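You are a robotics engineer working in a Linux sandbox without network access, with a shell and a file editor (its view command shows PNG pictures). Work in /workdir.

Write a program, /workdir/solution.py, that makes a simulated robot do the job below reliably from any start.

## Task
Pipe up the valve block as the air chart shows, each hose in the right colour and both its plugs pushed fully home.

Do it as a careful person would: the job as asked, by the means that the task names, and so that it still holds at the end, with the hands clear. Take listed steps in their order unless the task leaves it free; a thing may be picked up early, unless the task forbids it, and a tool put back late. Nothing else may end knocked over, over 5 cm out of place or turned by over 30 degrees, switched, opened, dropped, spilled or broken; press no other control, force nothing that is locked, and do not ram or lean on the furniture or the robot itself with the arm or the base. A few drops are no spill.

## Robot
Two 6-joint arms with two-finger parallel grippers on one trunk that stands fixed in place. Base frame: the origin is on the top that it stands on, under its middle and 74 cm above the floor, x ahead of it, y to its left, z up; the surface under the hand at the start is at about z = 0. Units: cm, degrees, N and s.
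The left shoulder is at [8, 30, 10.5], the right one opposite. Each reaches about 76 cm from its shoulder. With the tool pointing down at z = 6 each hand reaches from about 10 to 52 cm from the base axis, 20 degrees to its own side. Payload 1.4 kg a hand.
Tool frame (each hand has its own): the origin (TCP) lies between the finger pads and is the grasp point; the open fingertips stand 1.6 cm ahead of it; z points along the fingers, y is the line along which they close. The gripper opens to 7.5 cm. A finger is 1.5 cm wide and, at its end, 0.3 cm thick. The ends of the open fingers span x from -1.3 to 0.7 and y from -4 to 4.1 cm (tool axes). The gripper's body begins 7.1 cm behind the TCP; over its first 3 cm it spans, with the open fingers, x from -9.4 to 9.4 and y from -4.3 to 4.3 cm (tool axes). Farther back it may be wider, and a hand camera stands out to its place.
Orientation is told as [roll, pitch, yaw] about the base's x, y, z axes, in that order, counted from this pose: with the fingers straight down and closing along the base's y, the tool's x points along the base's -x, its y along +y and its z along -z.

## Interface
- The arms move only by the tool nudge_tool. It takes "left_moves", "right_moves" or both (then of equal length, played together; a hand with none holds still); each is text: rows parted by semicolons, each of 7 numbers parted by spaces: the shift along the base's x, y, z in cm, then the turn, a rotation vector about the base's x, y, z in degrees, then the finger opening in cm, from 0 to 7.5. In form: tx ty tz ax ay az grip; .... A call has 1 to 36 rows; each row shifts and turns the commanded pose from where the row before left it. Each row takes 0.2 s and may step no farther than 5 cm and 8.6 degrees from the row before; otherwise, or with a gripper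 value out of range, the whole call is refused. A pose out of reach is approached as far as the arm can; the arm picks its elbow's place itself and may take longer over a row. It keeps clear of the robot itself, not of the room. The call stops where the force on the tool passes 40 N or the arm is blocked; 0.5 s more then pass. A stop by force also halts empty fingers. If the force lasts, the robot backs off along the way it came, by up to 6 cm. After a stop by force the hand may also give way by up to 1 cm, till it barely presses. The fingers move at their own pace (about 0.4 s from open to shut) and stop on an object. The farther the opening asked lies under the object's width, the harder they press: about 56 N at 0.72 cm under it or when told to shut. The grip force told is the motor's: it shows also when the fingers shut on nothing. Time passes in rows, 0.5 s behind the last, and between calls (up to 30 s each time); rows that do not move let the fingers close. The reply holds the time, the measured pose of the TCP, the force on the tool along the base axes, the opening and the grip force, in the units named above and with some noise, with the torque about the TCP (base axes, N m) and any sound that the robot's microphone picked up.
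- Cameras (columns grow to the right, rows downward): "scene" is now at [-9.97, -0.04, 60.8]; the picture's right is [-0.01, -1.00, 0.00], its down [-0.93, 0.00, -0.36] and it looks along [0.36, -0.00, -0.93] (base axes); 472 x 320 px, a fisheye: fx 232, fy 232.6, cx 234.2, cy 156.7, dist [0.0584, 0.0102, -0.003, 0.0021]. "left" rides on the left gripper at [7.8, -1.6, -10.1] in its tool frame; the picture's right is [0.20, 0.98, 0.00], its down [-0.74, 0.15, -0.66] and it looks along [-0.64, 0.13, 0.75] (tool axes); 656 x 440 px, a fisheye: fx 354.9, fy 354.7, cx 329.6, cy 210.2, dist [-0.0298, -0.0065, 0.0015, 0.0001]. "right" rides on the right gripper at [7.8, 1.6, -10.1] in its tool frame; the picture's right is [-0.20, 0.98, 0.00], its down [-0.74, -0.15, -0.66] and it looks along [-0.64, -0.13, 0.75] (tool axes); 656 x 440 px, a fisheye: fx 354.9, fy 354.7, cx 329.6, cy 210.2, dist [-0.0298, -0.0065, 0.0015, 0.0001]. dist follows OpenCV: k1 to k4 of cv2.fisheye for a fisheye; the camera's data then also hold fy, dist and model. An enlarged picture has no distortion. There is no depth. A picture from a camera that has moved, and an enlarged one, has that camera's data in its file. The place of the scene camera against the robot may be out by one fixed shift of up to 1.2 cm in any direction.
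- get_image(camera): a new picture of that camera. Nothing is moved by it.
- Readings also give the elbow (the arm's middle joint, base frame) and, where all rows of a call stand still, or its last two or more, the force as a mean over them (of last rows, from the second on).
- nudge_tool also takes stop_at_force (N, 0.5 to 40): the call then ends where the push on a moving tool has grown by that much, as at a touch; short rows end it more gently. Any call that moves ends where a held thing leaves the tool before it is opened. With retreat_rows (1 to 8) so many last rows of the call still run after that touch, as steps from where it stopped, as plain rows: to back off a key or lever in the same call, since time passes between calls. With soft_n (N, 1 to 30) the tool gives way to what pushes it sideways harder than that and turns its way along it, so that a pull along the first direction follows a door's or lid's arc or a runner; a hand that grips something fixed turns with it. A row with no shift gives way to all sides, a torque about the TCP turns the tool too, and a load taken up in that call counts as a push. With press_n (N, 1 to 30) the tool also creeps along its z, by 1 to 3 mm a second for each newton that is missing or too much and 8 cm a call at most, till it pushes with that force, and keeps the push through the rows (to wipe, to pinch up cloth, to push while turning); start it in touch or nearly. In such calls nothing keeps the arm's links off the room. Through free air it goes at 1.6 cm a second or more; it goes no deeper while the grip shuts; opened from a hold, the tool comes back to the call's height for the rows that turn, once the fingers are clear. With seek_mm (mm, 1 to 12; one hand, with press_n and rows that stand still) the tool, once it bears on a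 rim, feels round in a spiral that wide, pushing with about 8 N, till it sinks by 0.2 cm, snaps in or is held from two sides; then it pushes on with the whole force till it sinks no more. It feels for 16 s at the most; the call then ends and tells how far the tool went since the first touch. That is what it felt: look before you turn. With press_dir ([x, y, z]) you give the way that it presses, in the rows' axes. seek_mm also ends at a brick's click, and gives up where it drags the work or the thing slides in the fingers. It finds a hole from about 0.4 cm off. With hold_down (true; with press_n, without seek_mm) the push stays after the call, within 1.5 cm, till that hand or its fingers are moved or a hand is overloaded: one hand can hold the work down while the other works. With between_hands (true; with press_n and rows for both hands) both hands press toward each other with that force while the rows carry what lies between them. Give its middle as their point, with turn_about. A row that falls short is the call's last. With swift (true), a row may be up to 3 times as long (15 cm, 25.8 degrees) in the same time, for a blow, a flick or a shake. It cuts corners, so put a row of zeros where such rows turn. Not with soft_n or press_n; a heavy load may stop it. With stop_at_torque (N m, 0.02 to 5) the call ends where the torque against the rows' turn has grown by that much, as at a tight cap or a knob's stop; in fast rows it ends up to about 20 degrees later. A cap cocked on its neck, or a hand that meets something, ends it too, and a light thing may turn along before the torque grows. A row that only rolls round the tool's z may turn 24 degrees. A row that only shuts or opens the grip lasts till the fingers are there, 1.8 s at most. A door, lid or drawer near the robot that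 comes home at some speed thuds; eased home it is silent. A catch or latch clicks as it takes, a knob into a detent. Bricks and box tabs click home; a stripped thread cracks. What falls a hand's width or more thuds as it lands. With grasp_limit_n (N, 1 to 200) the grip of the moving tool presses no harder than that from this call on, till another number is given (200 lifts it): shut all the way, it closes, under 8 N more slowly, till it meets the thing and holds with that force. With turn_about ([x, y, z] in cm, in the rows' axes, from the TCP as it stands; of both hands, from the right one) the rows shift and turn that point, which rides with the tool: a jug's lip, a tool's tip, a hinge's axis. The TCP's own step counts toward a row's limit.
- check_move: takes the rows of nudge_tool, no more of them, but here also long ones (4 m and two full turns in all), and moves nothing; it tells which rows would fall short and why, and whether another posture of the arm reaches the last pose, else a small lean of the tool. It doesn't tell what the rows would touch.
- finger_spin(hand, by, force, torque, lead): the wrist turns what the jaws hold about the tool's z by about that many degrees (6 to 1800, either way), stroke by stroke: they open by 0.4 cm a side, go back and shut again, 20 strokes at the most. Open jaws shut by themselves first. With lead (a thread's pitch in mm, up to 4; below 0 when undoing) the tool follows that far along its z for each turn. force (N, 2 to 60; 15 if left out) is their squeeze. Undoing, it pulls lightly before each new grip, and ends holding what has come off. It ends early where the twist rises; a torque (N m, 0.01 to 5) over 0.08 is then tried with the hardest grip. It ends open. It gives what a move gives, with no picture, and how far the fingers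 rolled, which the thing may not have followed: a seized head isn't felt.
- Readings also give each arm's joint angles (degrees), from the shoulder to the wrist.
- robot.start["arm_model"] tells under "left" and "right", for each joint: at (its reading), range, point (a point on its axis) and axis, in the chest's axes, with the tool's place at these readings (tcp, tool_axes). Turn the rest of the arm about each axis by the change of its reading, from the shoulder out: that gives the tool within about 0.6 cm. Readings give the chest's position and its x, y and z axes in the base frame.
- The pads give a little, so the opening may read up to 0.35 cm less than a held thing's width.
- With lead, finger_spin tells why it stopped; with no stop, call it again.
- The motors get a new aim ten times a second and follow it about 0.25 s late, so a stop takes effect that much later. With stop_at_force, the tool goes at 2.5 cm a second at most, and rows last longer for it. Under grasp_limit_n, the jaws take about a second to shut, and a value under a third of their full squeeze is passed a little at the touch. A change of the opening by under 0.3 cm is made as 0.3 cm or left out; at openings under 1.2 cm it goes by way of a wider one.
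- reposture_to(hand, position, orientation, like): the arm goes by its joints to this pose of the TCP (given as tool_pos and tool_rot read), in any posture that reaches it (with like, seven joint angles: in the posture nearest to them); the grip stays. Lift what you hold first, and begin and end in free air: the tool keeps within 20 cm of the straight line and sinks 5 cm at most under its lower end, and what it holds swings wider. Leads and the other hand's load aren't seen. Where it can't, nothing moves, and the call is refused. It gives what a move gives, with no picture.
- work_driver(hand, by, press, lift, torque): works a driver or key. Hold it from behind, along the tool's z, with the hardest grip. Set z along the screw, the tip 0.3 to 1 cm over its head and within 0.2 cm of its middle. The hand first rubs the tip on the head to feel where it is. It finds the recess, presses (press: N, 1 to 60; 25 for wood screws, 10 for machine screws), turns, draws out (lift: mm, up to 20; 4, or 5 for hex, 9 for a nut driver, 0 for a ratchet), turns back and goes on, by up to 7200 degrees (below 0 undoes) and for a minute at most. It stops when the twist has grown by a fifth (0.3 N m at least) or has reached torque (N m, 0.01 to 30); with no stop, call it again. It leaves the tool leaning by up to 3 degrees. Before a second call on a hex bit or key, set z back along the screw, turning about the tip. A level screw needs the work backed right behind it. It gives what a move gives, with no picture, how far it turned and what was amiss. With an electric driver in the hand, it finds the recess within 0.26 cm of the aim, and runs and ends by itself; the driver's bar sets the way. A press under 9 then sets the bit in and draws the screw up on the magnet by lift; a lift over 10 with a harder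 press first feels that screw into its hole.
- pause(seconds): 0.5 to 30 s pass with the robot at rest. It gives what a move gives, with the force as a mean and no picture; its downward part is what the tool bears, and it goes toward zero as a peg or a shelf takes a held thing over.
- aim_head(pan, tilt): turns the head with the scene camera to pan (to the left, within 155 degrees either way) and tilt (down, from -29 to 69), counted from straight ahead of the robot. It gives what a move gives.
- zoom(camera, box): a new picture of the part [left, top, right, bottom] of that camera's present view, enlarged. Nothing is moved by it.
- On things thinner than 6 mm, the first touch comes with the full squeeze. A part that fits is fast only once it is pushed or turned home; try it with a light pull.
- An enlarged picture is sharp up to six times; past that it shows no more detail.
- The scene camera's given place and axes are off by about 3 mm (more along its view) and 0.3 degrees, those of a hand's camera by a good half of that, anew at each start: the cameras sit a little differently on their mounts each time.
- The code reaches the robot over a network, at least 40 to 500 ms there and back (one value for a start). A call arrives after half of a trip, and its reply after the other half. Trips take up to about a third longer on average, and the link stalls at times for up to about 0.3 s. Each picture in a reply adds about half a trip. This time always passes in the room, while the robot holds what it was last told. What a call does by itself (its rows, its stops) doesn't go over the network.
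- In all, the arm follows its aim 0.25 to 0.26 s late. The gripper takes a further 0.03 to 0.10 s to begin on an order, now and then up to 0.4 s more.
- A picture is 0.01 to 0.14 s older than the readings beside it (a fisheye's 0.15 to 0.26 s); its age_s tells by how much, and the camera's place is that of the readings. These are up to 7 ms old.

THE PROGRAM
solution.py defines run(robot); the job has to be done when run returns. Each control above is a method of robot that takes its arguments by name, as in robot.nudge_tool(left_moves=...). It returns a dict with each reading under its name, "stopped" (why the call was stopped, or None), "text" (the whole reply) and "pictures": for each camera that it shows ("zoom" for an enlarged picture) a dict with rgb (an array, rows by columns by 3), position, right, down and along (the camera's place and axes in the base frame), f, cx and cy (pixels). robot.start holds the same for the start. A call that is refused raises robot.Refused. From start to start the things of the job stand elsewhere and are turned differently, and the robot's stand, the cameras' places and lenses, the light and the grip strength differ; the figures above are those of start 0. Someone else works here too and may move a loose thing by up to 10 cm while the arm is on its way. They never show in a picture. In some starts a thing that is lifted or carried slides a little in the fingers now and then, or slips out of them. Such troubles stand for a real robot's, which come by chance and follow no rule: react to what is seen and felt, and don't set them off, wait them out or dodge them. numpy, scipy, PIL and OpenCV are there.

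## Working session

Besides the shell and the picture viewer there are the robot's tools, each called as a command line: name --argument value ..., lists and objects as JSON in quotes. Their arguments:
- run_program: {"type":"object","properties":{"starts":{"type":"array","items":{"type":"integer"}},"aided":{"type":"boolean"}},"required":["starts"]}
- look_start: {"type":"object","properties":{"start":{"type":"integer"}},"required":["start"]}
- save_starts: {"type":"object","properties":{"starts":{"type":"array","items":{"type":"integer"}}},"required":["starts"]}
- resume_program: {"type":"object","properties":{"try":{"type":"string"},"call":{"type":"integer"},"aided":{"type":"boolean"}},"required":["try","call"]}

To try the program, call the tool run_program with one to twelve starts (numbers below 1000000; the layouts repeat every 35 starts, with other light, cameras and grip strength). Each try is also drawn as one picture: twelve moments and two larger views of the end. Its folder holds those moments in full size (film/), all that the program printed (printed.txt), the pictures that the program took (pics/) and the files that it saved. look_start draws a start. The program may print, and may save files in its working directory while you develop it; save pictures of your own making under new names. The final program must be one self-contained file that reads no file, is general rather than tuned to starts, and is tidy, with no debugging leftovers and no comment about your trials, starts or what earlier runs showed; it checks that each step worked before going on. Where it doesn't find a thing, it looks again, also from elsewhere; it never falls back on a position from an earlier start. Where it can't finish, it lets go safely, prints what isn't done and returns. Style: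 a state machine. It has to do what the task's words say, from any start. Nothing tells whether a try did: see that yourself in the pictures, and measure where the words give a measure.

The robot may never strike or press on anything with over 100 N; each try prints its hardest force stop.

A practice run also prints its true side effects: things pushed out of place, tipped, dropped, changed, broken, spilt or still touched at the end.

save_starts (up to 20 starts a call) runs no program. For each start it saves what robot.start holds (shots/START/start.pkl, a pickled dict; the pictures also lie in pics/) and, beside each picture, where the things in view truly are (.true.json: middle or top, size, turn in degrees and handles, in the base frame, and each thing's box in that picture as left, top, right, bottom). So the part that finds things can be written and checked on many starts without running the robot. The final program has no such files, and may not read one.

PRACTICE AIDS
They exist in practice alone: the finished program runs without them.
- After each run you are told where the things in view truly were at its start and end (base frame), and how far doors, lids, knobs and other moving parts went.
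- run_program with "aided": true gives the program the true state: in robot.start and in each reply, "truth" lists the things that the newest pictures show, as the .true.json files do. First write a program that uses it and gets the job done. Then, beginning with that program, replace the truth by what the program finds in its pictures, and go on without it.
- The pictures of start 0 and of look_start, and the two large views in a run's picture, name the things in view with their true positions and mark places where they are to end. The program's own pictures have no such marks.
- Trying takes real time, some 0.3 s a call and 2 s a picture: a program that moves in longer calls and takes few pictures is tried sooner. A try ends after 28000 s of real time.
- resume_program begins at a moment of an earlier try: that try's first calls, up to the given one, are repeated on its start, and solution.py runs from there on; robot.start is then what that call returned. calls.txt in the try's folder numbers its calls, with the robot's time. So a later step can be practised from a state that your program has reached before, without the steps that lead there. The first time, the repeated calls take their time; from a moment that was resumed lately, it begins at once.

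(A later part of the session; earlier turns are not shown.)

```bash
cd /workdir; ls; ls dev; wc -l dev/src/*; ls runs | tail -20
```

```text
__pycache__
dev
pics
runs
shots
solution.py
start0
a1.py
a2.py
a3.py
a4.py
base.py
build.sh
cam.py
clean.py
cross.pkl
depths.py
drift.py
e1.py
e2.py
e3.py
e4.py
e5.py
e6.py
e7.py
e8.py
e9.py
grips.py
h1.py
h2.py
h3.py
h4.py
h5.py
h6.py
h7.py
h8.py
held.pkl
held2.pkl
heldrows.pkl
heldrows2.pkl
heldset.py
heldset2.py
heldtest.py
heldtest2.py
k1.py
k2.py
k3.py
k4.py
k5.py
k6.py
k7.py
k8.py
lib.py
m1.py
m2.py
m3.py
mkshim.py
mont.py
o1.py
o2.py
o3.py
o4.py
o5.py
o6.pkl
o6.py
offrows.pkl
offs.py
offs2.pkl
probe15.py
rec.py
replay.py
s1.py
s10.py
s11.py
s12.py
s13.py
s14.py
s2.py
s3.py
s4.py
s5.py
s6.py
s7.py
s8.py
s9.py
seq.sh
shiftrows.npy
shim.py
src
src_014
src_016
src_018
src_019
src_020
src_021
src_022
src_023
src_024
src_025
sumlog.py
t1.py
t10.py
t11.py
t12.py
t13.py
t14.py
t15.py
t16.py
t17.py
t18.py
t19.py
t2.py
t20.py
t21.py
t22.py
t23.py
t24.py
t25.py
t26.py
t27.py
t28.py
t29.py
t3.py
t4.py
t5.py
t6.py
t7.py
t8.py
t9.py
t_ik.py
tidy.py
tied.pkl
u1.py
u2.py
v.py
w1.py
w2.py
w3.py
w4.py
w5.py
w6.py
   50 dev/src/p0_head.py
  257 dev/src/p1_geom.py
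  234 dev/src/p2_jig.py
  178 dev/src/p3_plug.py
  294 dev/src/p4_table.py
  421 dev/src/p5_plan.py
  144 dev/src/p6_rig.py
  438 dev/src/p7_job.py
 2016 total
023_start216
023_start218
023_start219
023_start221
023_start224
023_start225
023_start226
023_start259
024_start286
024_start288
024_start289
024_start290
024_start291
024_start292
024_start293
024_start294
024_start295
024_start296
024_start297
024_start299
```

```bash
cd /workdir/dev; cat src/p5*.py
```

```text
# ---------------------------------------------------------------- planning

GRIP_BACK = 3.35
PAD = np.array([0.0, 0.0, 1.1])
FINGER_END = np.array([0.3, 0.0, 1.6])
OPENING = 2.8
STANDOFF = 3.5
LIFT = 7.0
LEAST_MARGIN = 3.0
STIFF_LENGTH = 8.5
BEND_R = 9.0
GRIP_STYLES = [(turn, roll) for turn in (0, -15, 15) for roll in (0, -14, 14)]
HOSE_STYLES = [(turn, *tilt) for turn in (0, 180) for tilt in ((8, 0), (22, 0), (36, 0), (8, -21), (8, 21))]
LOOKOUTS = [np.array([x, y, z]) for x, y, z in (
    (0, 0, 5.0), (-2, 0, 5.0), (0, 0, 7.0), (2, 0, 5.0), (0, -2.5, 6.0), (0, 2.5, 6.0), (-4, 0, 5.0), (-3, 0, 7.0),
    (0, 0, 9.0), (0, 0, 3.5), (-2.5, 0, 3.5))]
JIG_BOXES = [([-0.3, -41.0, -5.0], [30.0, 37.0, -3.7]), ([0.0, -37.0, -5.0], [30.0, 36.0, 4.6]),
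             ([1.5, -41.0, -5.0], [30.0, 37.0, 6.9]), ([2.8, -41.0, -5.0], [30.0, 37.0, 8.6]),
             ([17.0, -26.0, -5.0], [30.0, 26.0, 35.0])]
ROBOT_COLUMNS = np.array([(0.0, 0.0, 5.3, 60.0)] + [
    (base[0], base[1] + aside, 3.7, top)
    for base in ARM_BASE.values() for aside, top in ((0, 16.0), (-6.5, 2.0), (6.5, 2.0))])


def hand_points(side):
    """The outline of the gripper with its camera and wrist, in the tool's frame."""
    fingers = [np.linspace([tip, sign * (OPENING / 2 + 0.3), 1.6], [root, sign * (OPENING / 2 + 2.0), -5.3], 6)
               for tip, root in ((0.7, 1.4), (-1.3, -9.4)) for sign in (-1, 1)]
    rail = itertools.product((1.4, -4.0, -9.4), (-4.3, 0.0, 4.3), (-7.1, -10.1))
    wrist = itertools.product((0.0, -8.8), (-4.0, 4.0), (-15.0, -22.0))
    camera = np.array([8.8, -1.8 * SIDES[side], -11.2]) + list(itertools.product((-2.0, 0.0, 2.0), repeat=3))
    return np.vstack([*fingers, list(rail), list(wrist), camera])


HAND = {side: hand_points(side) for side in SIDES}


def plug_grip(plug, turn=0.0, roll=0.0):
    """The hand's pose that holds a plug by its body, with the camera over the hose."""
    pitch = np.clip(np.degrees(np.arcsin(plug.axis[2])), -7.0, 7.0)
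    rot = tool_axes(bearing(plug.axis) + turn, LEAN + pitch, roll)
    return Pose(plug.at(GRIP_BACK) - rot @ PAD, rot)


def hose_grip(point, along, turn, lean, roll):
    """The hand's pose whose fingertips reach the table on either side of a hose.
    Of a rolled hand's fingers, the lower one is nearer to the hose."""
    rot = tool_axes(bearing(along) + turn, lean, roll)
    return Pose(np.append(point[:2], -0.45) - rot @ FINGER_END + rot[2, 1] * rot[:, 1], rot)


def port_grip(jig, port, depth):
    return plug_grip(plug_in_port(jig, port, None, depth))


def polar_pose(side, radius, outward, height=TRAVEL_Z, lean=30.0):
    azimuth = SIDES[side] * outward
    return Pose(ARM_BASE[side] + radius * heading(azimuth) + height * UP, tool_axes(azimuth, lean))


def joined(side, poses):
    return [pose for start, goal in zip(poses, poses[1:]) for pose in swung(side, start, goal)]


def parking_poses(side):
    return [polar_pose(side, 30.0, 100.0), polar_pose(side, 39.0, 135.0)]


def way_to_park(side, start):
    yaw, lean, roll = tool_angles(start.rot)
    top = Pose(np.append(start.pos[:2], max(TRAVEL_Z, start.pos[2])), tool_axes(yaw, max(lean, 12.0), roll))
    return straight(start, top) + joined(side, [top] + parking_poses(side))


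def turning_pose(side, pose, radius=24.0):
    """A high pose in which the arm swings round its base to where it faces `pose`."""
    return polar_pose(side, radius, SIDES[side] * bearing(pose.place(WRIST) - ARM_BASE[side]), 17.0)


class Room:
    """What the hands must keep clear of, and the ways that do."""

    def __init__(self, jig, table, seated):
        self.jig = jig
        boxes = JIG_BOXES + [port_point(port) + [[-3.3, -0.7, -0.7], [0.0, 0.7, 0.7]] for port in seated]
        totes = jig.local(table.points[table.totes > 0])
        for sign in SIDES.values():
            tote = totes[sign * totes[:, 1] > 42.0]
            if len(tote):
                boxes.append(([*tote[:, :2].min(axis=0) - 0.8, -5.0], [70.0, tote[:, 1].max() + 0.8, 3.2]))
        self.lows, self.highs = np.array(boxes).swapaxes(0, 1)

    def clearance(self, side, pose):
        """The free space round a hand, less what its true pose may be off by."""
        points = pose.place(HAND[side])[:, None]
        local = self.jig.local(points)
        boxes = np.linalg.norm(np.maximum(np.maximum(self.lows - local, local - self.highs), 0.0), axis=-1)
        columns = np.maximum(np.linalg.norm(points[..., :2] - ROBOT_COLUMNS[:, :2], axis=-1) - ROBOT_COLUMNS[:, 2],
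                             points[..., 2] - ROBOT_COLUMNS[:, 3])
        slack = 0.2 + 0.07 * np.linalg.norm(HAND[side], axis=1)
        own = min((columns.min(axis=1) - slack).min(), np.linalg.norm((pose.pos - ARM_BASE[side])[:2]) - 14.3)
        return min((boxes.min(axis=1) - slack).min(), 3.0 * own)

    def awkwardness(self, side, pose):
        """From 0 for an easy pose to about 5 for a tight one; infinite if it cannot be taken."""
        clearance = self.clearance(side, pose)
        margin = min(joint_margin(side, pose), joint_margin(side, pose.shifted(4.0 * UP))) if clearance > 0 else 0.0
        if margin < LEAST_MARGIN:
            return np.inf
        return 2.0 * ramp(margin, 18.0, LEAST_MARGIN) + 2.5 * ramp(clearance, 1.5, 0.0)

    def passable(self, side, path, room, floor):
        return all(pose.pos[2] > floor and self.clearance(side, pose) > room and joint_margin(side, pose) > 1.5
                   for pose in path)

    def way_in(self, side, grip):
        """Poses that lead from the turning pose to a lookout over `grip`, or None."""
        for offset in LOOKOUTS:
            lookout = grip.shifted(offset)
            if not self.passable(side, [lookout], 1.8, 0.0):
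                continue
            for rise, radius in itertools.product((4.0, 2.0, 0.0), (24.0, 30.0, 19.0)):
                above = lookout.shifted(rise * UP)
                turning = turning_pose(side, above, radius)
                path = [turning] + swung(side, turning, above) + [lookout]
                if self.passable(side, path, 1.6, lookout.pos[2] - 0.5):
                    return path
        return None

    def way_out(self, side, start):
        """Poses that lead from `start` up to a turning pose."""
        lifted = start.shifted(2.0 * UP)
        way = self.way_in(side, start)
        if way is None:
            top = lifted if joint_margin(side, lifted) > 1.5 else start
            return [top] + swung(side, top, turning_pose(side, top))
        return [start.toward(way[-1], 0.2).toward(lifted, 0.7)] + way[::-1]

    def way_across(self, side, start, goal):
        """Poses that lift something from `start`, carry it over and lower it to `goal`, or None."""
        for height, back in itertools.product((LIFT + 1.5, LIFT - 0.5), (0.0, 3.0, 6.0)):
            first, last = (Pose(np.append(pose.pos[:2], height), pose.rot) for pose in (start, goal))
            via = first.shifted(-back * AHEAD)
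            for across in (straight(via, last), swung(side, via, last)):
                if self.passable(side, [first, via], 0.0, 0.0) and self.passable(side, across[1:], 0.7, 6.0):
                    return [first, via] + across + [goal]
        return None


@dataclass
class Move:
    """One trip of a hand: it fits a plug, pushes home a half-fitted one, or only shifts a hose."""
    kind: str
    cost: float
    side: str
    plug: Plug
    grip: Pose
    goal: Pose = None
    port: int = None
    style: tuple = (0.0, 0.0)
    laid: Plug = None
    slide: float = 0.0
    way_in: list = None
    way_across: list = None


class History:
    """The moves so far, so that what did not work is not simply tried again."""

    def __init__(self):
        self.failed, self.shifts = [], []
        self.moves = self.fruitless = 0

    def setback(self, kind, side, place, port=None):
        """The cost of trying again what has failed before at this place or fitting."""
        return sum((2.0 + 2.5 * (move.side == side)) * (np.linalg.norm(move.grip.pos - place) < 3.0)
                   + (port is not None and (move.side, move.port) == (side, port))
                   for move in self.failed if move.kind == kind)

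    def staleness(self, plug, laid):
        """The cost of sending a plug the same way again from the same place."""
        return sum(5.0 * ramp(np.linalg.norm(move.laid.middle - laid.middle), 10.0, 3.0) for move in self.shifts
                   if move.plug.colour == plug.colour and np.linalg.norm(move.plug.middle - plug.middle) < 4.0)


def elbow_room(clutter, points):
    """The free space round some points; what hangs above the table takes more of it."""
    return (gaps(clutter, points) - 0.4 * (clutter[:, 2] - MAP_Z)).min()


def body_of(plug):
    return plug.at(np.array([[1.6], [2.6], [3.6], [4.4]]))


def crowding(clutter, plug):
    return 9.0 * ramp(elbow_room(clutter, body_of(plug)), 2.1, 0.9)


def straying(hose, shift):
    """The cost of moving a hose's plugs out to the sides, toward the table's edge or behind the parked arms."""
    def beyond(point):
        return max(abs(point[1]) - np.interp(point[0], (12.0, 18.0), (35.0, 46.0)), 0.0)

    change = sum(beyond(plug.middle + shift) - beyond(plug.middle) for plug in hose.loose())
    return max(2.0 * change, 0.3 * change)


def curling(hose, plug, port):
    """The cost of fitting a hose's second plug from the wrong side, which leaves a curl in it."""
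    seats = [other.port for other in hose.plugs if other.port is not None]
    return sum(4.0 for seat in seats if plug.axis[1] * (PORT_Y[port] - PORT_Y[seat]) < 0 and plug.axis[0] < 0.85)


def nearness(jig, points):
    """From 0 to 1, how close to the blocks points lie, where hanging hoses keep the fingers out."""
    return ramp(jig.local(points)[:, 0], -15.0, -5.0)


def shut_in(jig, points, ports, margin):
    """From 0 to 1, how hard points are to get at once a hose joins two fittings."""
    y = jig.local(points)[:, 1]
    return (nearness(jig, points) * (y > PORT_Y[max(ports)] - margin) * (y < PORT_Y[min(ports)] + margin)).max()


def loop_of(jig, line):
    """Roughly where the hose of a line will lie once it is fitted."""
    first, last = PORT_Y[list(line.ports)]
    depth = np.sqrt(max(2 * (HOSE_LENGTH[line.colour] / np.pi) ** 2 - (first - last) ** 2 / 4, 25.0))
    angles = np.linspace(0.0, np.pi, 60)
    return jig.place(np.column_stack([HOME_DEPTH - PLUG_LENGTH - depth * np.sin(angles),
                                      last + (first - last) * np.cos(angles / 2) ** 2,
                                      (MAP_Z - PORT_Z) * np.sin(angles)]))


def tied_plug(seat, bend, slack):
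    """Where the free plug lies if a hose leaves its fitting, bends by an angle and runs straight on."""
    length, out, arc = HOSE_LENGTH[seat.colour], bearing(-seat.axis), np.radians(abs(bend))
    corner = seat.at(PLUG_LENGTH + 0.1 * length) + 2 * BEND_R * np.sin(arc / 2) * heading(out + bend / 2)
    middle = corner + (0.9 * length + 1.5 - BEND_R * arc - slack) * heading(out + bend)
    return Plug(seat.colour, np.append(middle[:2], BODY_R), heading(out + bend))


def layings(plug, other):
    """Ways to lay down one plug of a hose, each with where it may spring to and a cost of its own."""
    if other.port is not None:
        for bend, slack in itertools.product(range(-110, 111, 5), (0.0, 4.0, 8.0)):
            yield tied_plug(other, bend, slack), tied_plug(other, 0.94 * bend, 0.4 * slack), 0.25 * slack
        return
    for x, y, extra in itertools.product(np.arange(12.0, 29.0, 3.0), np.arange(-24.0, 25.0, 4.0), (0, -25, 25)):
        middle = np.array([x, plug.middle[1] + y, BODY_R])
        before, after = plug.middle - other.middle, middle - other.middle
        laid = Plug(plug.colour, middle, heading(bearing(plug.axis) + bearing(after) - bearing(before) + extra))
        sprung = Plug(plug.colour, middle + 0.35 * (before - after), unit(2 * laid.axis + plug.axis))
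        yield laid, sprung, 0.1 * max(np.linalg.norm(before) - np.linalg.norm(after), 0.0) + abs(extra) / 30.0


class Planner:
    """Chooses the next move: one hose at a time, and first those that others would cover."""

    def __init__(self, room, lines, hoses, history):
        self.room, self.lines, self.hoses, self.history = room, lines, hoses, history
        self.port_costs = {(side, port): room.awkwardness(side, port_grip(room.jig, port, -STANDOFF))
                           + ramp(joint_margin(side, port_grip(room.jig, port, HOME_DEPTH)), 25.0, 10.0) * 3.0
                           for side in SIDES for port in range(len(PORT_Y))}

    def next_move(self):
        """An easy fit if there is one; else a shift that makes it easy, or a fair fit where shifting
        is much harder; else any fit."""
        shift_cost, options = 5.5 + self.history.fruitless, collections.defaultdict(list)
        for hose, plug, port, bias in self.wanted():
            fits = list(self.fits(hose, plug, port))
            easy = [move for move in fits if move.cost < shift_cost]
            fair = [replace(move, cost=move.cost + 6.0) for move in fits if move.cost < shift_cost + 3.0]
            options[bias + min((move.cost for move in easy), default=0.0)].append(easy)
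            options[bias + shift_cost] += [self.shifts(hose, plug, port), fair]
            options[bias + shift_cost + 20.0].append(fits)
        moves = (self.first_passable(itertools.chain(*options[rank])) for rank in sorted(options))
        return next(filter(None, moves), None)

    def first_passable(self, moves):
        for move in sorted(moves, key=lambda move: move.cost)[:40]:
            start = move.grip.shifted(-move.slide * AHEAD)
            move.way_across = move.way_across or self.room.way_across(move.side, start, move.goal)
            move.way_in = move.way_across and self.room.way_in(move.side, move.grip)
            if move.way_in:
                return move
        return None

    def wanted(self):
        """The plugs that may be fitted next: each with its hose, its fitting and a bias."""
        taken = {plug.port for hose in self.hoses for plug in hose.plugs}
        begun = {hose.colour for hose in self.hoses if len(hose.loose()) == 1}
        for hose, line in itertools.product(self.hoses, self.lines):
            ports = [port for port in line.ports if port not in taken]
            if line.colour != hose.colour or len(ports) != len(hose.loose()):
                continue
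            if len(ports) == 1 and any(plug.port in line.ports for plug in hose.plugs):
                yield hose, hose.loose()[0], ports[0], 5.0 * self.history.fruitless - 40.0
            elif len(ports) == 2 and hose.colour not in begun:
                ends = list(zip(sorted(hose.plugs, key=lambda plug: -plug.middle[1]), ports))
                snarls = [self.snarl(hose, plug, port) for plug, port in ends]
                for (plug, port), snarl in zip(ends, snarls):
                    yield hose, plug, port, self.hindrance(hose, line) + snarl - min(snarls)

    def hindrance(self, hose, line):
        """The cost of fitting a hose before the other loose ones: it may shut them in, bury their
        plugs, or drag them along from underneath."""
        jig, loop = self.room.jig, loop_of(self.room.jig, line)
        cost = 2.5 * ramp(hose.path[:, 0].mean(), 34.0, 14.0)
        for other in self.hoses:
            if other is not hose and other.loose():
                bodies = [body_of(plug) for plug in other.loose()]
                points = np.vstack([other.path, *bodies])
                cost += (6.0 + 0.2 * np.ptp(loop[:, 1])) * shut_in(jig, points, line.ports, 2.0)
                cost += sum((3.0 + 3.0 * nearness(jig, body).max()) * ramp(elbow_room(loop, body), 3.2, 1.0)
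                            for body in bodies)
                cost += 4.0 * (gaps(hose.covered, points) < 0.8).any()
        return cost

    def snarl(self, hose, plug, port):
        """The cost of beginning a hose with this plug: the hose may hook round what lies across it,
        and its other plug may be left shut in."""
        jig, other = self.room.jig, hose.other(plug)
        hooks = (jig.local(hose.covered)[:, 1] - PORT_Y[port]) * np.sign(plug.middle[1] - other.middle[1])
        tail = np.vstack([hose.path_from(other)[:10], body_of(other)])
        trapped = [shut_in(jig, tail, [end.port for end in each.plugs], 5.0) for each in self.hoses if not each.loose()]
        hooking = hooks.max(initial=0.0) * nearness(jig, hose.covered).max(initial=0.0)
        return 0.6 * hooking + 9.0 * max(trapped, default=0.0)

    def clutter(self, hose, plug=None):
        """Points of all that lies about, but for a hose, or for a plug and the hose just behind it."""
        points = [other.path for other in self.hoses if other is not hose] + [
            other.at(np.arange(0.0, PLUG_LENGTH, 0.5)[:, None])
            for each in self.hoses for other in each.plugs if other is not plug]
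        return np.vstack(points + ([hose.path_from(plug)[14:]] if plug else []))

    def fits(self, hose, plug, port):
        """Moves that fit a plug; none if it is hidden, or if it might be the end of another hose."""
        open_lines = (sum(line.colour == hose.colour for line in self.lines)
                      - sum(other.colour == hose.colour and not other.loose() for other in self.hoses))
        if not plug.score or (len(hose.loose()) == 1 and open_lines > 1 and hose.verdict < 1):
            return
        common = (crowding(self.clutter(hose, plug), plug) + curling(hose, plug, port) + 0.01 * abs(PORT_Y[port])
                  + 2.0 * ramp(plug.score, 0.7, 0.3))
        for side, style in itertools.product(SIDES, GRIP_STYLES):
            grip = plug_grip(plug, *style)
            cost = (common + np.abs(style).sum() / 15.0 + self.history.setback("fit", side, grip.pos, port)
                    + self.room.awkwardness(side, grip) + self.port_costs[side, port])
            if np.isfinite(cost):
                yield Move("fit", cost, side, plug, grip, port_grip(self.room.jig, port, -STANDOFF), port, style)

    def push_for(self, plug):
        grip, standoff = plug_grip(plug), port_grip(self.room.jig, plug.port, -STANDOFF)
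        costs = {side: self.port_costs[side, plug.port] + self.history.setback("push", side, grip.pos)
                 for side in SIDES}
        return self.first_passable(Move("push", cost, side, plug, grip, port=plug.port, way_across=[standoff])
                                   for side, cost in costs.items() if np.isfinite(cost))

    def resting_places(self, hose, plug, port):
        """Places where a plug would be easy to take, or else nearer to its fitting; each with its cost.
        The longer nothing is fitted, the more the choice varies."""
        whims, clutter = np.random.default_rng(self.history.moves), self.clutter(hose, plug)
        for laid, sprung, cost in layings(plug, hose.other(plug)):
            distance = np.linalg.norm(laid.middle - plug.middle)
            if distance < 4.0 or min(laid.middle[0], sprung.middle[0]) < 6.0:
                continue
            outcomes = [sprung] + [laid.moved(ORIGIN.shifted(slip * AHEAD)) for slip in (-1.5, 1.5)]
            eases = [np.minimum([self.room.awkwardness(side, plug_grip(each)) for each in outcomes],
                                (8.0, np.inf, np.inf)).mean() + self.port_costs[side, port] for side in SIDES]
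            cost += min(*eases, 7.0 + 0.2 * np.linalg.norm(self.room.jig.local(laid.middle) - port_point(port)))
            cost += np.mean([crowding(clutter, each) for each in [laid] + outcomes]) + 0.06 * distance
            cost += straying(hose, laid.middle - plug.middle) + curling(hose, laid, port)
            cost += self.history.staleness(plug, laid)
            yield cost + whims.uniform(0.0, np.clip(self.history.fruitless - 2, 0, 4)), laid

    def lays(self, places, back, style):
        """Goals that steer a plug to its places. Far back, the hose is too limp to do that well."""
        for cost, laid in places:
            goal = hose_grip(laid.at(PLUG_LENGTH + back), laid.axis, *style)
            yield cost + 0.6 * max(back - STIFF_LENGTH, 0.0), laid, goal

    def drags(self, hose, plug, grip):
        """Goals that only draw a plug along behind the hand."""
        for length, veer in itertools.product((10.0, 6.0), (0.0, -40.0, 40.0)):
            pull = ORIGIN.shifted(length * heading(bearing(grip.pos - plug.middle) + veer))
            laid, goal = plug.moved(pull), pull @ grip
            cost = 13.0 - length / 2 + abs(veer) / 40.0 + 0.2 * abs(goal.pos[0] - 22.0)
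            yield cost + straying(hose, pull.pos) + self.history.staleness(plug, laid), laid, goal

    def slide(self, clutter, points):
        """How far from the blocks to draw a hose's end before lifting it. Close to their fittings,
        the hoses that hang over it are stiff enough to kink it."""
        hanging = clutter[clutter[:, 2] > 2.5]
        pinned = points[gaps(points, hanging) < 1.2] if len(hanging) else points[:0]
        return float(np.clip(self.room.jig.local(pinned)[:, 0] + 11.0, 0.0, 7.0).max(initial=0.0))

    def shifts(self, hose, plug, port):
        """Moves that take a hose behind its plug and lay the plug somewhere else.
        A kinked hose is best taken at the kink, which the fingers then press flatter."""
        path, clutter, kinks = hose.path_from(plug), self.clutter(hose), hose.kinks(plug)
        places = sorted(self.resting_places(hose, plug, port), key=itemgetter(0))
        indices = sorted({*kinks, *range(4, min(len(path) - 2, 44), 2)})
        for index, side, style in itertools.product(indices, SIDES, HOSE_STYLES):
            rest = (len(path) - index) * TRACE_STEP
            back = max((index + 1) * TRACE_STEP, HOSE_LENGTH[plug.colour] - rest)
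            grip = hose_grip(path[index], path[index - 2] - path[index + 2], *style)
            common = (self.room.awkwardness(side, grip) + self.history.setback("shift", side, grip.pos)
                      + 0.25 * back + style[1] / 30.0 + abs(style[2]) / 10.0 - 10.0 * (index in kinks)
                      + 9.0 * ramp(elbow_room(clutter, path[[index]]), 2.4, 1.0))
            if path[index, 2] > 1.5 or not np.isfinite(common):
                continue
            tether = rest - 2.5 if len(hose.loose()) == 1 else np.inf
            drags = sorted(self.drags(hose, plug, grip), key=itemgetter(0))
            ways = heapq.merge(self.lays(places, back, style), drags, key=itemgetter(0))
            slide = self.slide(clutter, np.vstack([plug.at(0.5), body_of(plug), path[:index + 5]]))
            moves = (Move("shift", common + cost, side, plug, grip, goal.shifted(0.9 * UP), laid=laid, slide=slide)
                     for cost, laid, goal in ways
                     if np.linalg.norm(goal.pos - path[-1]) < tether and self.room.awkwardness(side, goal) < 3.0)
            yield from itertools.islice(moves, 2)
```

```bash
cd /workdir/dev; cat src/p7*.py
```

```text
# ---------------------------------------------------------------- the job

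HEAD_AIMS = [(0, 52), (10, 58), (-10, 58), (0, 46)]
TABLE_TILES = [(20.0, 62.0), (-22.0, 22.0), (-58.0, -20.0)]
JAW_VIEW = sheet(PAD, AHEAD, LEFT, 2.6, 2.6, 2.6)
JAW_SHAPES = [[(x, sign * y, z) for x, z, outer in ((0.6, 1.6, 1.7), (0.6, -4.6, 3.8), (-9.4, -5.3, 3.8))
               for y in (1.5, outer)] for sign in (-1, 1)] + [
    list(itertools.product((-0.4, -9.4), (-4.3, 4.3), (-5.7, -8.0)))]
INSPECTION = np.array([-STANDOFF, 0.0, -1.15])
PROBES = np.array([0.025, 0.11]) + [(0, 0), (0, 0), (0.14, 0), (0, -0.15), (0, 0), (-0.14, 0), (0, 0.17)]
MOST_MOVES = 60
MOST_SNAGS = 6


def box_round(point, half):
    return point + np.array(list(itertools.product((-half, half), (-half, half), (-half / 2, half / 2))))


def nominal_hold(colour):
    """A well-taken plug in the tool's frame."""
    return plug_in_port(ORIGIN, 0, colour, 0.0).moved(port_grip(ORIGIN, 0, 0.0).inverse())


@dataclass
class Trip:
    """What is known during one move, from leaving the parking place to coming back."""
    move: Move
    pickup: Pose = None
    held: Plug = None
    drift: Pose = None
    misses: int = 0
    snags: int = 0


class Job:
    """The state machine. Each state does its step, checks it and returns the next state."""

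    def __init__(self, robot):
        self.rig = Rig(robot)
        self.jig = self.lines = self.face_marks = self.chart_marks = self.head_aim = None
        self.table = self.room = self.trip = None
        self.hoses, self.seated, self.free, self.home = [], [], set(), {}
        self.earlier = {colour: [] for colour in COLOURS}
        self.history = History()

    def run(self):
        state = self.unfold
        while state is not None:
            note("STATE", state.__name__)  # DEV
            self.rig.robot.tag = state.__name__  # DEV
            try:
                state = state()
            except Exception as snag:
                note("SNAG", snag, "" if isinstance(snag, Snag) else "BUG " + __import__("traceback").format_exc())  # DEV
                state = self.after_snag(snag)

    @property
    def side(self):
        return self.trip.move.side

    @property
    def hand(self):
        return self.rig.pose[self.side]

    def go(self, path, **options):
        self.rig.follow({self.side: path}, **options)

    # Looking and planning.

    def unfold(self):
        self.rig.follow({side: way_to_park(side, self.rig.pose[side]) for side in SIDES})
        return self.locate if self.head_aim is None else self.look_again

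    def table_pictures(self):
        return [self.rig.head_picture(np.array([[x, y, 0.0] for x in (5.0, 44.0) for y in span]))
                for span in TABLE_TILES]

    def face_pictures(self, jig):
        return [self.rig.head_picture(jig.place([[0.0, y + dy, z] for dy in (-11.5, 11.5) for z in (-2.0, 5.0)]))
                for y in (21.0, 0.0, -26.0)]

    def locate(self):
        rig = self.rig
        for aim in HEAD_AIMS:
            rig.aim_head(*aim)
            rough = find_jig_roughly(self.table_pictures())
            if rough is None:
                continue
            faces = self.face_pictures(rough)
            jig = refine_jig(faces, rough)
            if jig is None:
                continue
            chart = rig.head_picture(jig.place([CHART_FOOT + y * LEFT - height * CHART_DOWN
                                                for y in (-24.0, 24.0) for height in (-2.0, 31.0)]))
            self.lines = read_chart(chart, faces, jig)
            if self.lines:
                self.face_marks, self.chart_marks = face_landmarks(faces, jig), chart_landmarks(chart, jig)
                rig.head_shift = (PORT_Z - jig.pos[2]) * UP
                self.jig = jig.shifted(rig.head_shift)
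                note("jig", self.jig.pos, bearing(jig.rot[:, 0]), rig.head_shift, self.lines)  # DEV
                self.head_aim = aim
                return self.survey
        return self.give_up("the valve block or its chart could not be made out")

    def check_fittings(self):
        """Finds the plugs that sit in fittings. `home` holds the least depth at which each counts as home."""
        self.rig.aim_head(*self.head_aim)
        faces = self.face_pictures(self.jig)
        self.seated = []
        in_use = {port: line.colour for line in self.lines for port in line.ports if port not in self.free}
        for port, colour in in_use.items():
            picture = best_view(faces, self.jig.place(port_point(port)))
            depth = seated_depth(picture, self.jig, port, colour)
            note("port", port, depth, "bore", find_bore(picture, self.jig.inverse() @ picture.pose, port, 0.2)[1], "collar", seated_depth.debug, self.home.get(port, "-"))  # DEV
            if find_bore(picture, self.jig.inverse() @ picture.pose, port, 0.2)[1] > 0.73:
                self.free.add(port)
                self.home.pop(port, None)
            elif depth is not None:
                self.seated.append(plug_in_port(self.jig, port, colour, min(depth, HOME_DEPTH)))
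                least = self.home.pop(port, np.inf)
                if depth >= least:
                    self.home[port] = max(least, depth - 0.11)
            elif port in self.home:
                self.seated.append(plug_in_port(self.jig, port, colour, HOME_DEPTH))
        return self.survey if self.undone() else self.finish

    def undone(self):
        return [line for line in self.lines if any(port not in self.home for port in line.ports)]

    def survey(self):
        self.table = TableMap(self.table_pictures(), np.array([22.0, 2.0]), 23.0, 64.0)
        self.table.blank(self.rig.outline())
        self.hoses = map_hoses(self.table, self.jig, self.lines, self.seated, self.earlier)
        self.room = Room(self.jig, self.table, [plug.port for plug in self.seated])
        note_survey(self)  # DEV
        return self.plan

    def plan(self):
        self.history.moves += 1
        if self.history.moves > MOST_MOVES:
            return self.give_up("too many moves have failed")
        planner = Planner(self.room, self.lines, self.hoses, self.history)
        pushes = (planner.push_for(plug) for plug in self.seated if plug.port not in self.home)
        move = next(filter(None, pushes), None) or planner.next_move()
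        self.history.fruitless += 1
        if move is None:
            return self.look_again
        note("MOVE", move.kind, move.cost, move.side, move.plug.colour, move.plug.middle, bearing(move.plug.axis), "port", move.port, move.style, "grip", move.grip.pos, tool_angles(move.grip.rot), "goal", move.goal and move.goal.pos, "laid", move.laid and move.laid.middle, "slide", move.slide)  # DEV
        self.trip = Trip(move)
        return self.approach

    def look_again(self):
        self.rig.aim_head(*HEAD_AIMS[self.history.moves % len(HEAD_AIMS)])
        return self.survey

    # Taking a plug or a hose.

    def approach(self):
        move = self.trip.move
        self.rig.grip[self.side] = OPENING
        self.go(joined(self.side, [self.hand, parking_poses(self.side)[0], move.way_in[0]]) + move.way_in[1:])
        return {"fit": self.take_plug, "shift": self.take_hose, "push": self.regrip}[move.kind]

    def table_offset(self, point):
        """How far from its place in the map the hand camera sees what lies round a point."""
        picture = self.rig.hand_picture(self.side)
        for shape in JAW_SHAPES:
            cv2.fillConvexPoly(picture.rgb, cv2.convexHull(np.int32(picture.pixels(self.hand.place(shape)))), 0)
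        near = TableMap([picture], point, 7.0, 7.0)
        note("offset", *self.table.offset_of(near))  # DEV
        return self.table.offset_of(near)

    def sight(self, guess, reach):
        picture = self.rig.hand_picture(self.side, self.hand.local(box_round(guess.middle, 4.0)))
        plug = sight_loose_plug(picture, guess, reach)
        note("sight", plug.middle, bearing(plug.axis), plug.axis[2], plug.score, "moved", plug.middle - guess.middle)  # DEV
        return plug

    def take_plug(self):
        move = self.trip.move
        offset, _ = self.table_offset(move.plug.at(PLUG_LENGTH))
        plug = self.sight(move.plug.moved(ORIGIN.shifted(offset)), 2.4)
        eye = self.rig.lens[self.side].pose.pos
        alike = [other for hose in self.hoses if hose.colour == plug.colour for other in hose.loose() if other.score]
        if max(alike, key=lambda other: unit(other.middle + offset - eye) @ unit(plug.middle - eye)) is not move.plug:
            raise Snag("another plug lies where this one should")
        if plug.score < 0.4 or np.linalg.norm(plug.middle - move.plug.middle) > 4.5:
            raise Snag("the plug is not where it was")
        for height in (2.2, 0.7, 0.7):
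            hover = plug_grip(plug, *move.style).shifted(height * UP)
            if height < 1.0 and np.linalg.norm(hover.pos - self.hand.pos) < 0.25:
                break
            self.go([hover], stride=1.0, stop_at_force=10)
            closer = self.sight(plug, 1.0)
            if closer.score < 0.25:
                raise Snag("the plug has gone out of sight")
            plug = closer if closer.score > 0.4 else plug
        self.rig.set_grip(self.side, 2.0)
        self.rig.feel(self.side, [plug_grip(plug, *move.style)], 0.15)
        note("at grip", self.hand.local(plug.at(GRIP_BACK)) - PAD)  # DEV
        self.rig.set_grip(self.side, 0.0)
        self.trip.pickup, self.trip.held = self.hand, nominal_hold(plug.colour)
        self.check_width()
        return self.carry

    def check_width(self):
        if not 0.95 < self.rig.width(self.side) < 1.55:
            raise Snag("the fingers do not hold a plug's body")

    def take_hose(self):
        """Straddles the hose and closes in two steps, each with the fingertips on the table."""
        move = self.trip.move
        offset, agreement = self.table_offset(move.grip.pos)
        if agreement < 0.48:
            raise Snag("the hose is not where it was")
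        self.go([move.grip.shifted(offset + 2.8 * UP)], stride=1.5)
        for opening in (1.3, 0.0):
            self.rig.feel(self.side, [move.grip.shifted(offset - 1.6 * UP)], 0.25)
            self.rig.set_grip(self.side, opening)
        self.trip.pickup = self.hand
        if not 0.08 < self.rig.width(self.side) < 1.55:
            raise Snag("the fingers have missed the hose")
        return self.shift

    def shift(self):
        move = self.trip.move
        *path, goal = move.way_across
        self.history.shifts.append(move)
        if move.slide:
            self.go([self.hand.shifted(0.8 * UP), self.hand.shifted(0.8 * UP - move.slide * AHEAD)],
                    stride=1.0, stop_at_force=10)
        self.lay_down(path, goal.shifted(self.trip.pickup.pos - move.grip.pos))
        return self.release

    def lay_down(self, path, goal):
        self.go(path + [goal.shifted(1.5 * UP)], stride=2.0, stop_at_force=12)
        self.rig.feel(self.side, [goal], 0.25)

    # Fitting a plug.

    def carry(self):
        self.go(self.trip.move.way_across, stride=2.0, stop_at_force=12)
        return self.inspect

    def inspect(self):
        """Measures how the plug sits in the fingers, against the plain wall under the fitting."""
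        trip = self.trip
        self.check_width()
        self.steer(self.locate_hand(), self.lined_up(INSPECTION))
        picture = self.rig.hand_picture(self.side, JAW_VIEW)
        seen = sight_held_plug(picture, trip.held.moved(self.hand), self.hand.rot[:, 1], 5.0)
        held = seen.moved(self.hand.inverse())
        pitch, seat = turn_onto(nominal_hold(held.colour).axis, held.axis)[1], held.at(GRIP_BACK) - PAD
        note("held", seat, "along", seat @ held.axis, "pitch", pitch, held.score, collar_colour(picture, seen))  # DEV
        if held.score < 0.25 or collar_colour(picture, seen) != held.colour:
            raise Snag("the plug in the fingers is not the one that was meant")
        if not -9.0 < pitch < 11.0 or np.linalg.norm(seat) > 1.1 or seat @ held.axis < -0.8:
            raise Snag("the plug sits badly in the fingers")
        trip.held = held
        return self.align

    def locate_hand(self):
        """The hand's true pose in the jig's frame."""
        trip = self.trip
        picture = self.rig.hand_picture(self.side)
        known = [trip.drift @ picture.pose] if trip.drift else []
        for guesses in (known, camera_guesses(picture, self.jig.inverse() @ picture.pose, self.face_marks)):
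            fits = [fit_camera(picture, guess, self.face_marks, self.chart_marks) for guess in guesses]
            camera, support = max(fits, key=itemgetter(1), default=(None, 0))
            note("   support", [fit[1] for fit in fits])  # DEV
            if support >= 8:
                trip.drift = camera @ picture.pose.inverse()
                return trip.drift @ self.hand
        raise Snag("the hand camera cannot make out the fittings")

    def steer(self, tool, want, gain=1.0):
        """Moves the hand from its true pose in the jig's frame toward another."""
        want = tool.toward(want, gain)
        turn = self.jig.rot @ want.rot @ tool.rot.T @ self.jig.rot.T
        self.go([Pose(self.hand.pos + self.jig.rot @ (want.pos - tool.pos), turn @ self.hand.rot)], stride=0.6, rest=2)

    def tip_offset(self, tool):
        offset = tool.place(self.trip.held.at(0.0)) - port_point(self.trip.move.port)
        note("   tip", offset, "tilt", turn_onto(AHEAD, tool.rot @ self.trip.held.axis), "tool", tool_angles(tool.rot))  # DEV
        return offset

    def lined_up(self, tip):
        """The hand's pose that holds the plug square to its fitting with its tip at a given offset.
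        The less the plug stands out, the more the fingers must lean to clear the block."""
        held, level = self.trip.held, tool_axes(0.0)
        lean = tool_angles(spin(turn_onto(level @ held.axis, AHEAD)) @ level)[1]
        overhang = (held.at(GRIP_BACK) - PAD) @ held.axis
        rot = tool_axes(0.0, max(lean, np.interp(overhang, (-0.7, 0.0), (LEAN, LEAN - 6.0))))
        return Pose(port_point(self.trip.move.port) + tip - rot @ held.at(0.0), rot)

    def align(self):
        target = np.array([0.0, *PROBES[self.trip.misses]])
        tool = self.locate_hand()
        self.tip_offset(tool)  # DEV
        for gap, gain in [(2.0, 1.0), (1.0, 1.0), (0.5, 0.9)] + [(0.25, 0.7)] * 6:
            self.steer(tool, self.lined_up(target - gap * AHEAD), gain)
            tool = self.locate_hand()
            error = self.tip_offset(tool) - target
            if gap < 0.6 and error[0] > -0.55 and np.linalg.norm(error[1:]) < 0.09:
                break
        if np.linalg.norm(error[1:]) > 0.4 or error[0] < -1.0:
            raise Snag("the plug cannot be lined up with its fitting")
        return self.push

    def push(self):
        """Pushes ever harder until the plug snaps home, or turns out to have missed the bore."""
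        trip = self.trip
        self.free.discard(trip.move.port)
        thrust = Thrust(self.rig, self.side, trip.held.at(0.0), self.jig.rot[:, 0])
        try:
            if self.depth() < 0.0:
                thrust.bear(0.0, 0.2 - self.depth())
            firm = thrust.rise(3.0, 6.0, 9.0, 11.5)
            if firm and self.seen_depth() > 0.25:
                firm = thrust.rise(14.0, 16.0, 18.0, 20.0)
                if firm and not thrust.snapped and 0.7 < self.seen_depth() < 1.45:
                    firm = thrust.rise(22.0, 24.0, 26.0)
            if firm and thrust.snapped:
                thrust.bear(thrust.force + 1.0, 0.0)
        finally:
            thrust.relax()
        depth = self.seen_depth()
        note("RESULT", thrust.snapped, depth)  # DEV
        if depth > (1.1 if thrust.snapped else 1.35):
            self.home[trip.move.port] = 1.49 if trip.move.kind == "fit" else 1.3
            trip.move.plug.port = trip.move.port
            self.history.fruitless = 0
            dev_tug(self)  # DEV
            return self.release
        trip.misses += 4 if depth > 0.7 else 1
        if trip.misses >= len(PROBES):
            raise Snag("the plug does not go home")
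        self.back_out()
        return self.inspect

    def seen_depth(self):
        return self.tip_offset(self.locate_hand())[0]

    def depth(self):
        return (self.trip.drift @ self.hand).place(self.trip.held.at(0.0))[0]

    def back_out(self):
        """Draws the held plug straight back from its fitting."""
        if self.depth() > 0.3:
            thrust = Thrust(self.rig, self.side, self.trip.held.at(0.0), -self.jig.rot[:, 0])
            for force in (2.0, 4.0, 6.0, 8.0, 10.0, 12.0):
                if self.depth() > 0.0:
                    thrust.bear(force, 0.3)
            thrust.relax()
        self.go([self.hand.shifted(-max(STANDOFF + self.depth(), 0.0) * self.jig.rot[:, 0])], stride=0.7)

    def regrip(self):
        """Takes hold of a plug that sits in its fitting but is not home."""
        trip = self.trip
        plug = trip.move.plug.moved(self.jig.inverse())
        want = plug_grip(plug).shifted(-0.1 * AHEAD)
        for back in (3.0, 1.2, 0.0, 0.0):
            self.steer(self.locate_hand(), want.shifted(-back * want.rot[:, 2]))
        self.rig.set_grip(self.side, 0.0)
        trip.held = plug.moved(self.locate_hand().inverse())
        trip.pickup = port_grip(self.jig, trip.move.port, -STANDOFF).shifted((BODY_R + 0.3 - PORT_Z) * UP)
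        self.check_width()
        return self.push

    def release(self):
        self.rig.set_grip(self.side, OPENING)
        if self.trip.drift:
            self.rig.play({self.side: self.rig.steps(self.hand, [self.hand.shifted(-3.0 * self.hand.rot[:, 2])], 1.0)})
        return self.withdraw

    def withdraw(self):
        path = self.room.way_out(self.side, self.hand)
        self.go(path + joined(self.side, [path[-1]] + parking_poses(self.side)))
        self.trip = None
        return self.check_fittings

    # Mishaps and endings.

    def after_snag(self, snag):
        trip = self.trip
        if trip is None:
            self.history.moves += 5
            return self.give_up(snag) if self.history.moves > MOST_MOVES else self.unfold
        trip.snags += 1
        if trip.snags == 1:
            self.history.failed.append(trip.move)
        if trip.snags > MOST_SNAGS:
            return self.give_up(snag)
        holding = trip.pickup and self.rig.grip[self.side] == 0.0 and self.rig.width(self.side) > 0.08
        if holding and trip.snags < 3:
            return self.put_back if trip.snags == 1 else self.put_down
        return self.release

    def put_back(self):
        """Lays what the hand holds down where it was taken, by the way that it came."""
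        trip = self.trip
        if trip.drift:
            self.back_out()
        way = [trip.pickup] + trip.move.way_across
        nearest = int(np.argmin([np.linalg.norm(pose.pos - self.hand.pos) for pose in way]))
        if np.linalg.norm(self.hand.pos - trip.pickup.pos) > 1.5:
            self.lay_down(way[1:nearest][::-1], trip.pickup.shifted(0.2 * UP))
        return self.release

    def put_down(self):
        """Lowers what the hand holds where it is."""
        self.rig.feel(self.side, [self.hand.shifted((self.trip.pickup.pos - self.hand.pos) * UP)], 0.4)
        return self.release

    def finish(self):
        print("All hoses are fitted.")

    def give_up(self, reason):
        missing = ", ".join(f"{line.colour} hose" for line in self.undone()) if self.lines else "all hoses"
        print(f"Stopping, as {reason}. Not done: {missing}.")
        return self.let_go

    def let_go(self):
        for side in SIDES:
            if self.rig.grip[side] == 0.0:
                self.rig.set_grip(side, OPENING)


def run(robot):
    robot = Rec(robot)  # DEV
    try:  # DEV
        Job(robot).run()  # DEV
    finally:  # DEV
        robot.save()  # DEV
    return  # DEV
    Job(robot).run()
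```

resume_program --try "024_start289" --call 523

```text
start 289: the program ran to its end; ended at 1186 s after 182 calls; force stops 0; side effects: none; picture: runs/025_start289/film.png
truly, at the start (base frame, cm): blue air hose middle [33.5, 22.2, 0.4]; blue hose plug middle [32.6, 41.2, 0.6], turned -177.0 degrees; blue hose plug middle [34.8, 3.2, 0.7], turned 4.0 degrees; blue air hose middle [20.7, 30.9, 0.3]; blue hose plug middle [25.7, 49.2, 0.7], turned -19.0 degrees; blue hose plug middle [16.8, 12.3, 0.7], turned 165.0 degrees; orange air hose middle [32.0, -20.9, 0.4]; orange hose plug middle [30.5, -1.9, 1.2], turned 173.0 degrees; orange hose plug middle [34.6, -39.7, 0.6], turned 7.0 degrees; orange air hose middle [28.5, -10.4, 0.5]; orange hose plug middle [33.2, 7.9, 0.9], turned -26.0 degrees; orange hose plug middle [26.9, -29.3, 0.6], turned 178.0 degrees; white air hose middle [28.1, 10.5, 0.3]; white hose plug middle [23.3, 34.6, 0.7], turned 10.0 degrees; white hose plug middle [33.2, -13.5, 0.7], turned 10.0 degrees; blue stock tote middle [32.0, -55.0, 3.8], turned -90.0 degrees
truly, at the end (base frame, cm): blue air hose middle [27.0, 18.5, 2.6]; blue hose plug middle [36.8, 23.0, 4.5], turned 88.0 degrees; blue hose plug middle [36.8, 13.0, 4.5], turned -91.0 degrees; blue air hose middle [27.9, 19.4, 3.3]; blue hose plug middle [36.8, 30.0, 4.5], turned -88.0 degrees; blue hose plug middle [36.8, 9.0, 4.5], turned -92.0 degrees; orange air hose middle [27.0, -8.1, 2.4]; orange hose plug middle [36.8, -13.0, 4.5], turned 91.0 degrees; orange air hose middle [27.8, -8.6, 2.9]; orange hose plug middle [36.8, -18.0, 4.5], turned -90.0 degrees; white air hose middle [28.0, -11.8, 2.8]; white hose plug middle [36.8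, 5.0, 4.5], turned 91.0 degrees; white hose plug middle [36.8, -28.5, 4.5], turned -90.0 degrees
All hoses are fitted.
```

View /workdir/runs/025_start289/film.png

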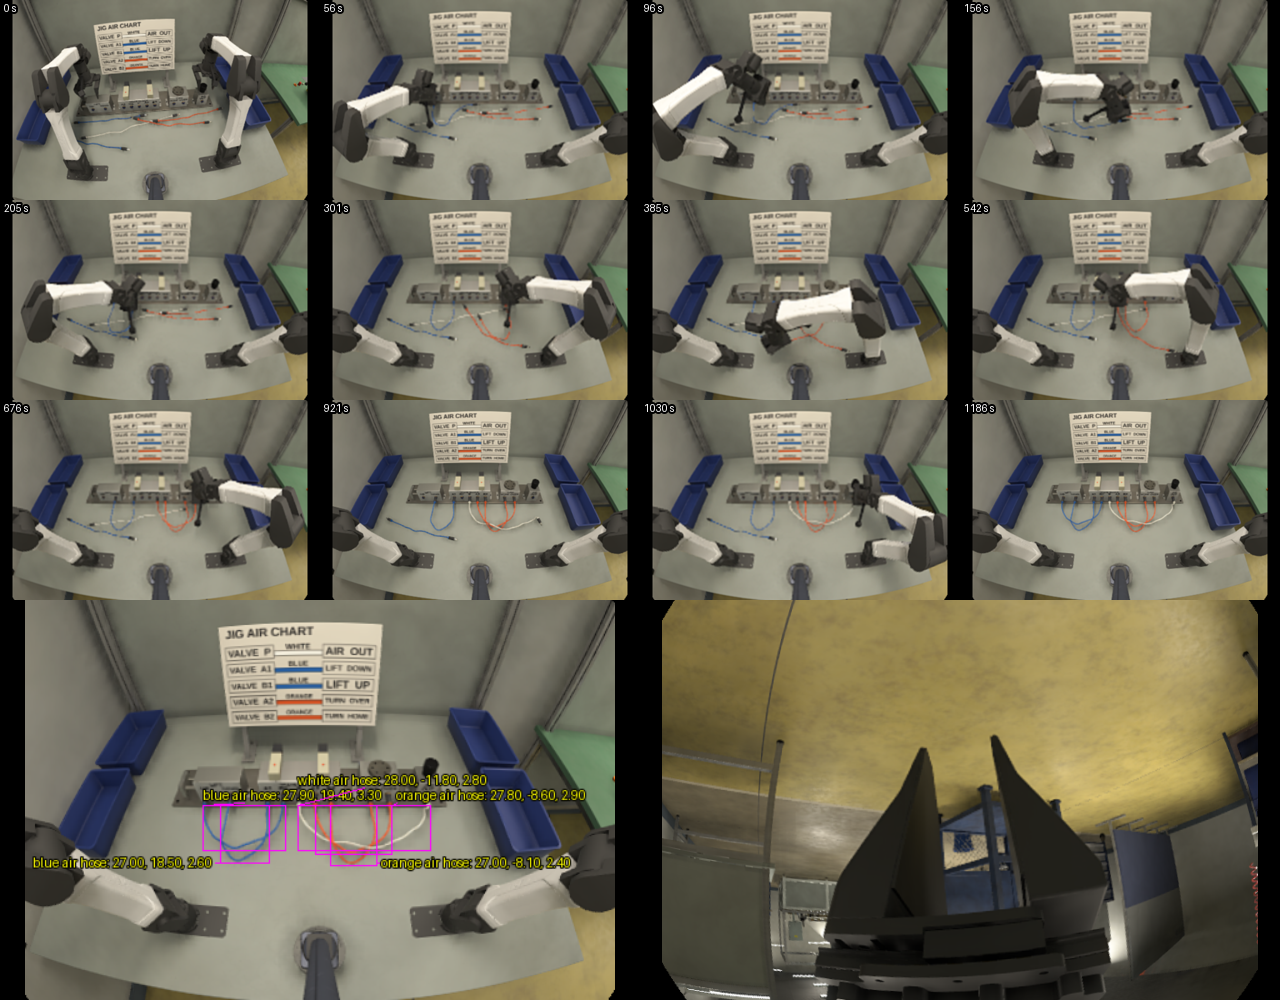

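```bash
cd /workdir/runs/025_start289; ls; grep -E "MOVE|SNAG|BUG|RESULT|kink" log.txt | cut -c1-260
```

```text
calls.txt
film
film.png
log.txt
pics
printed.txt
rec.pkl
solution.py
[12 924s p9] MOVE shift -0.56 right white [ 25.87 -30.74   0.7 ] -165.00 port None (0.0, 0.0) grip [ 27.67 -29.24   1.18] [-83.9   8.    0. ] goal [ 29.22 -27.35   2.08] laid [ 30.58 -31.09   0.7 ] slide 0.00
[31 966s p16] MOVE fit 1.73 right white [ 28.8  -32.55   0.7 ] -90.00 port 9 (15, 0) grip [ 28.62 -30.8    1.57] [-75.  38.   0.] goal [ 30.37 -28.86   5.37] laid None slide 0.00
[78 1030s p34] RESULT True 1.59
[88 1042s p40] MOVE fit 0.04 left blue [17.26 12.07  0.7 ] -105.00 port 3 (0, 0) grip [17.72 13.79  1.57] [-105.   38.    0.] goal [30.41  8.64  5.37] laid None slide 0.00
[131 1105s p57] RESULT True 1.49
[141 1119s p63] MOVE fit 3.90 left blue [19.13 36.75  0.7 ] 97.50 port 0 (0, 14) grip [19.57 35.01  1.54] [97.5 38.  14. ] goal [30.43 29.64  5.37] laid None slide 0.00
[175 1175s p76] RESULT True 1.51
```

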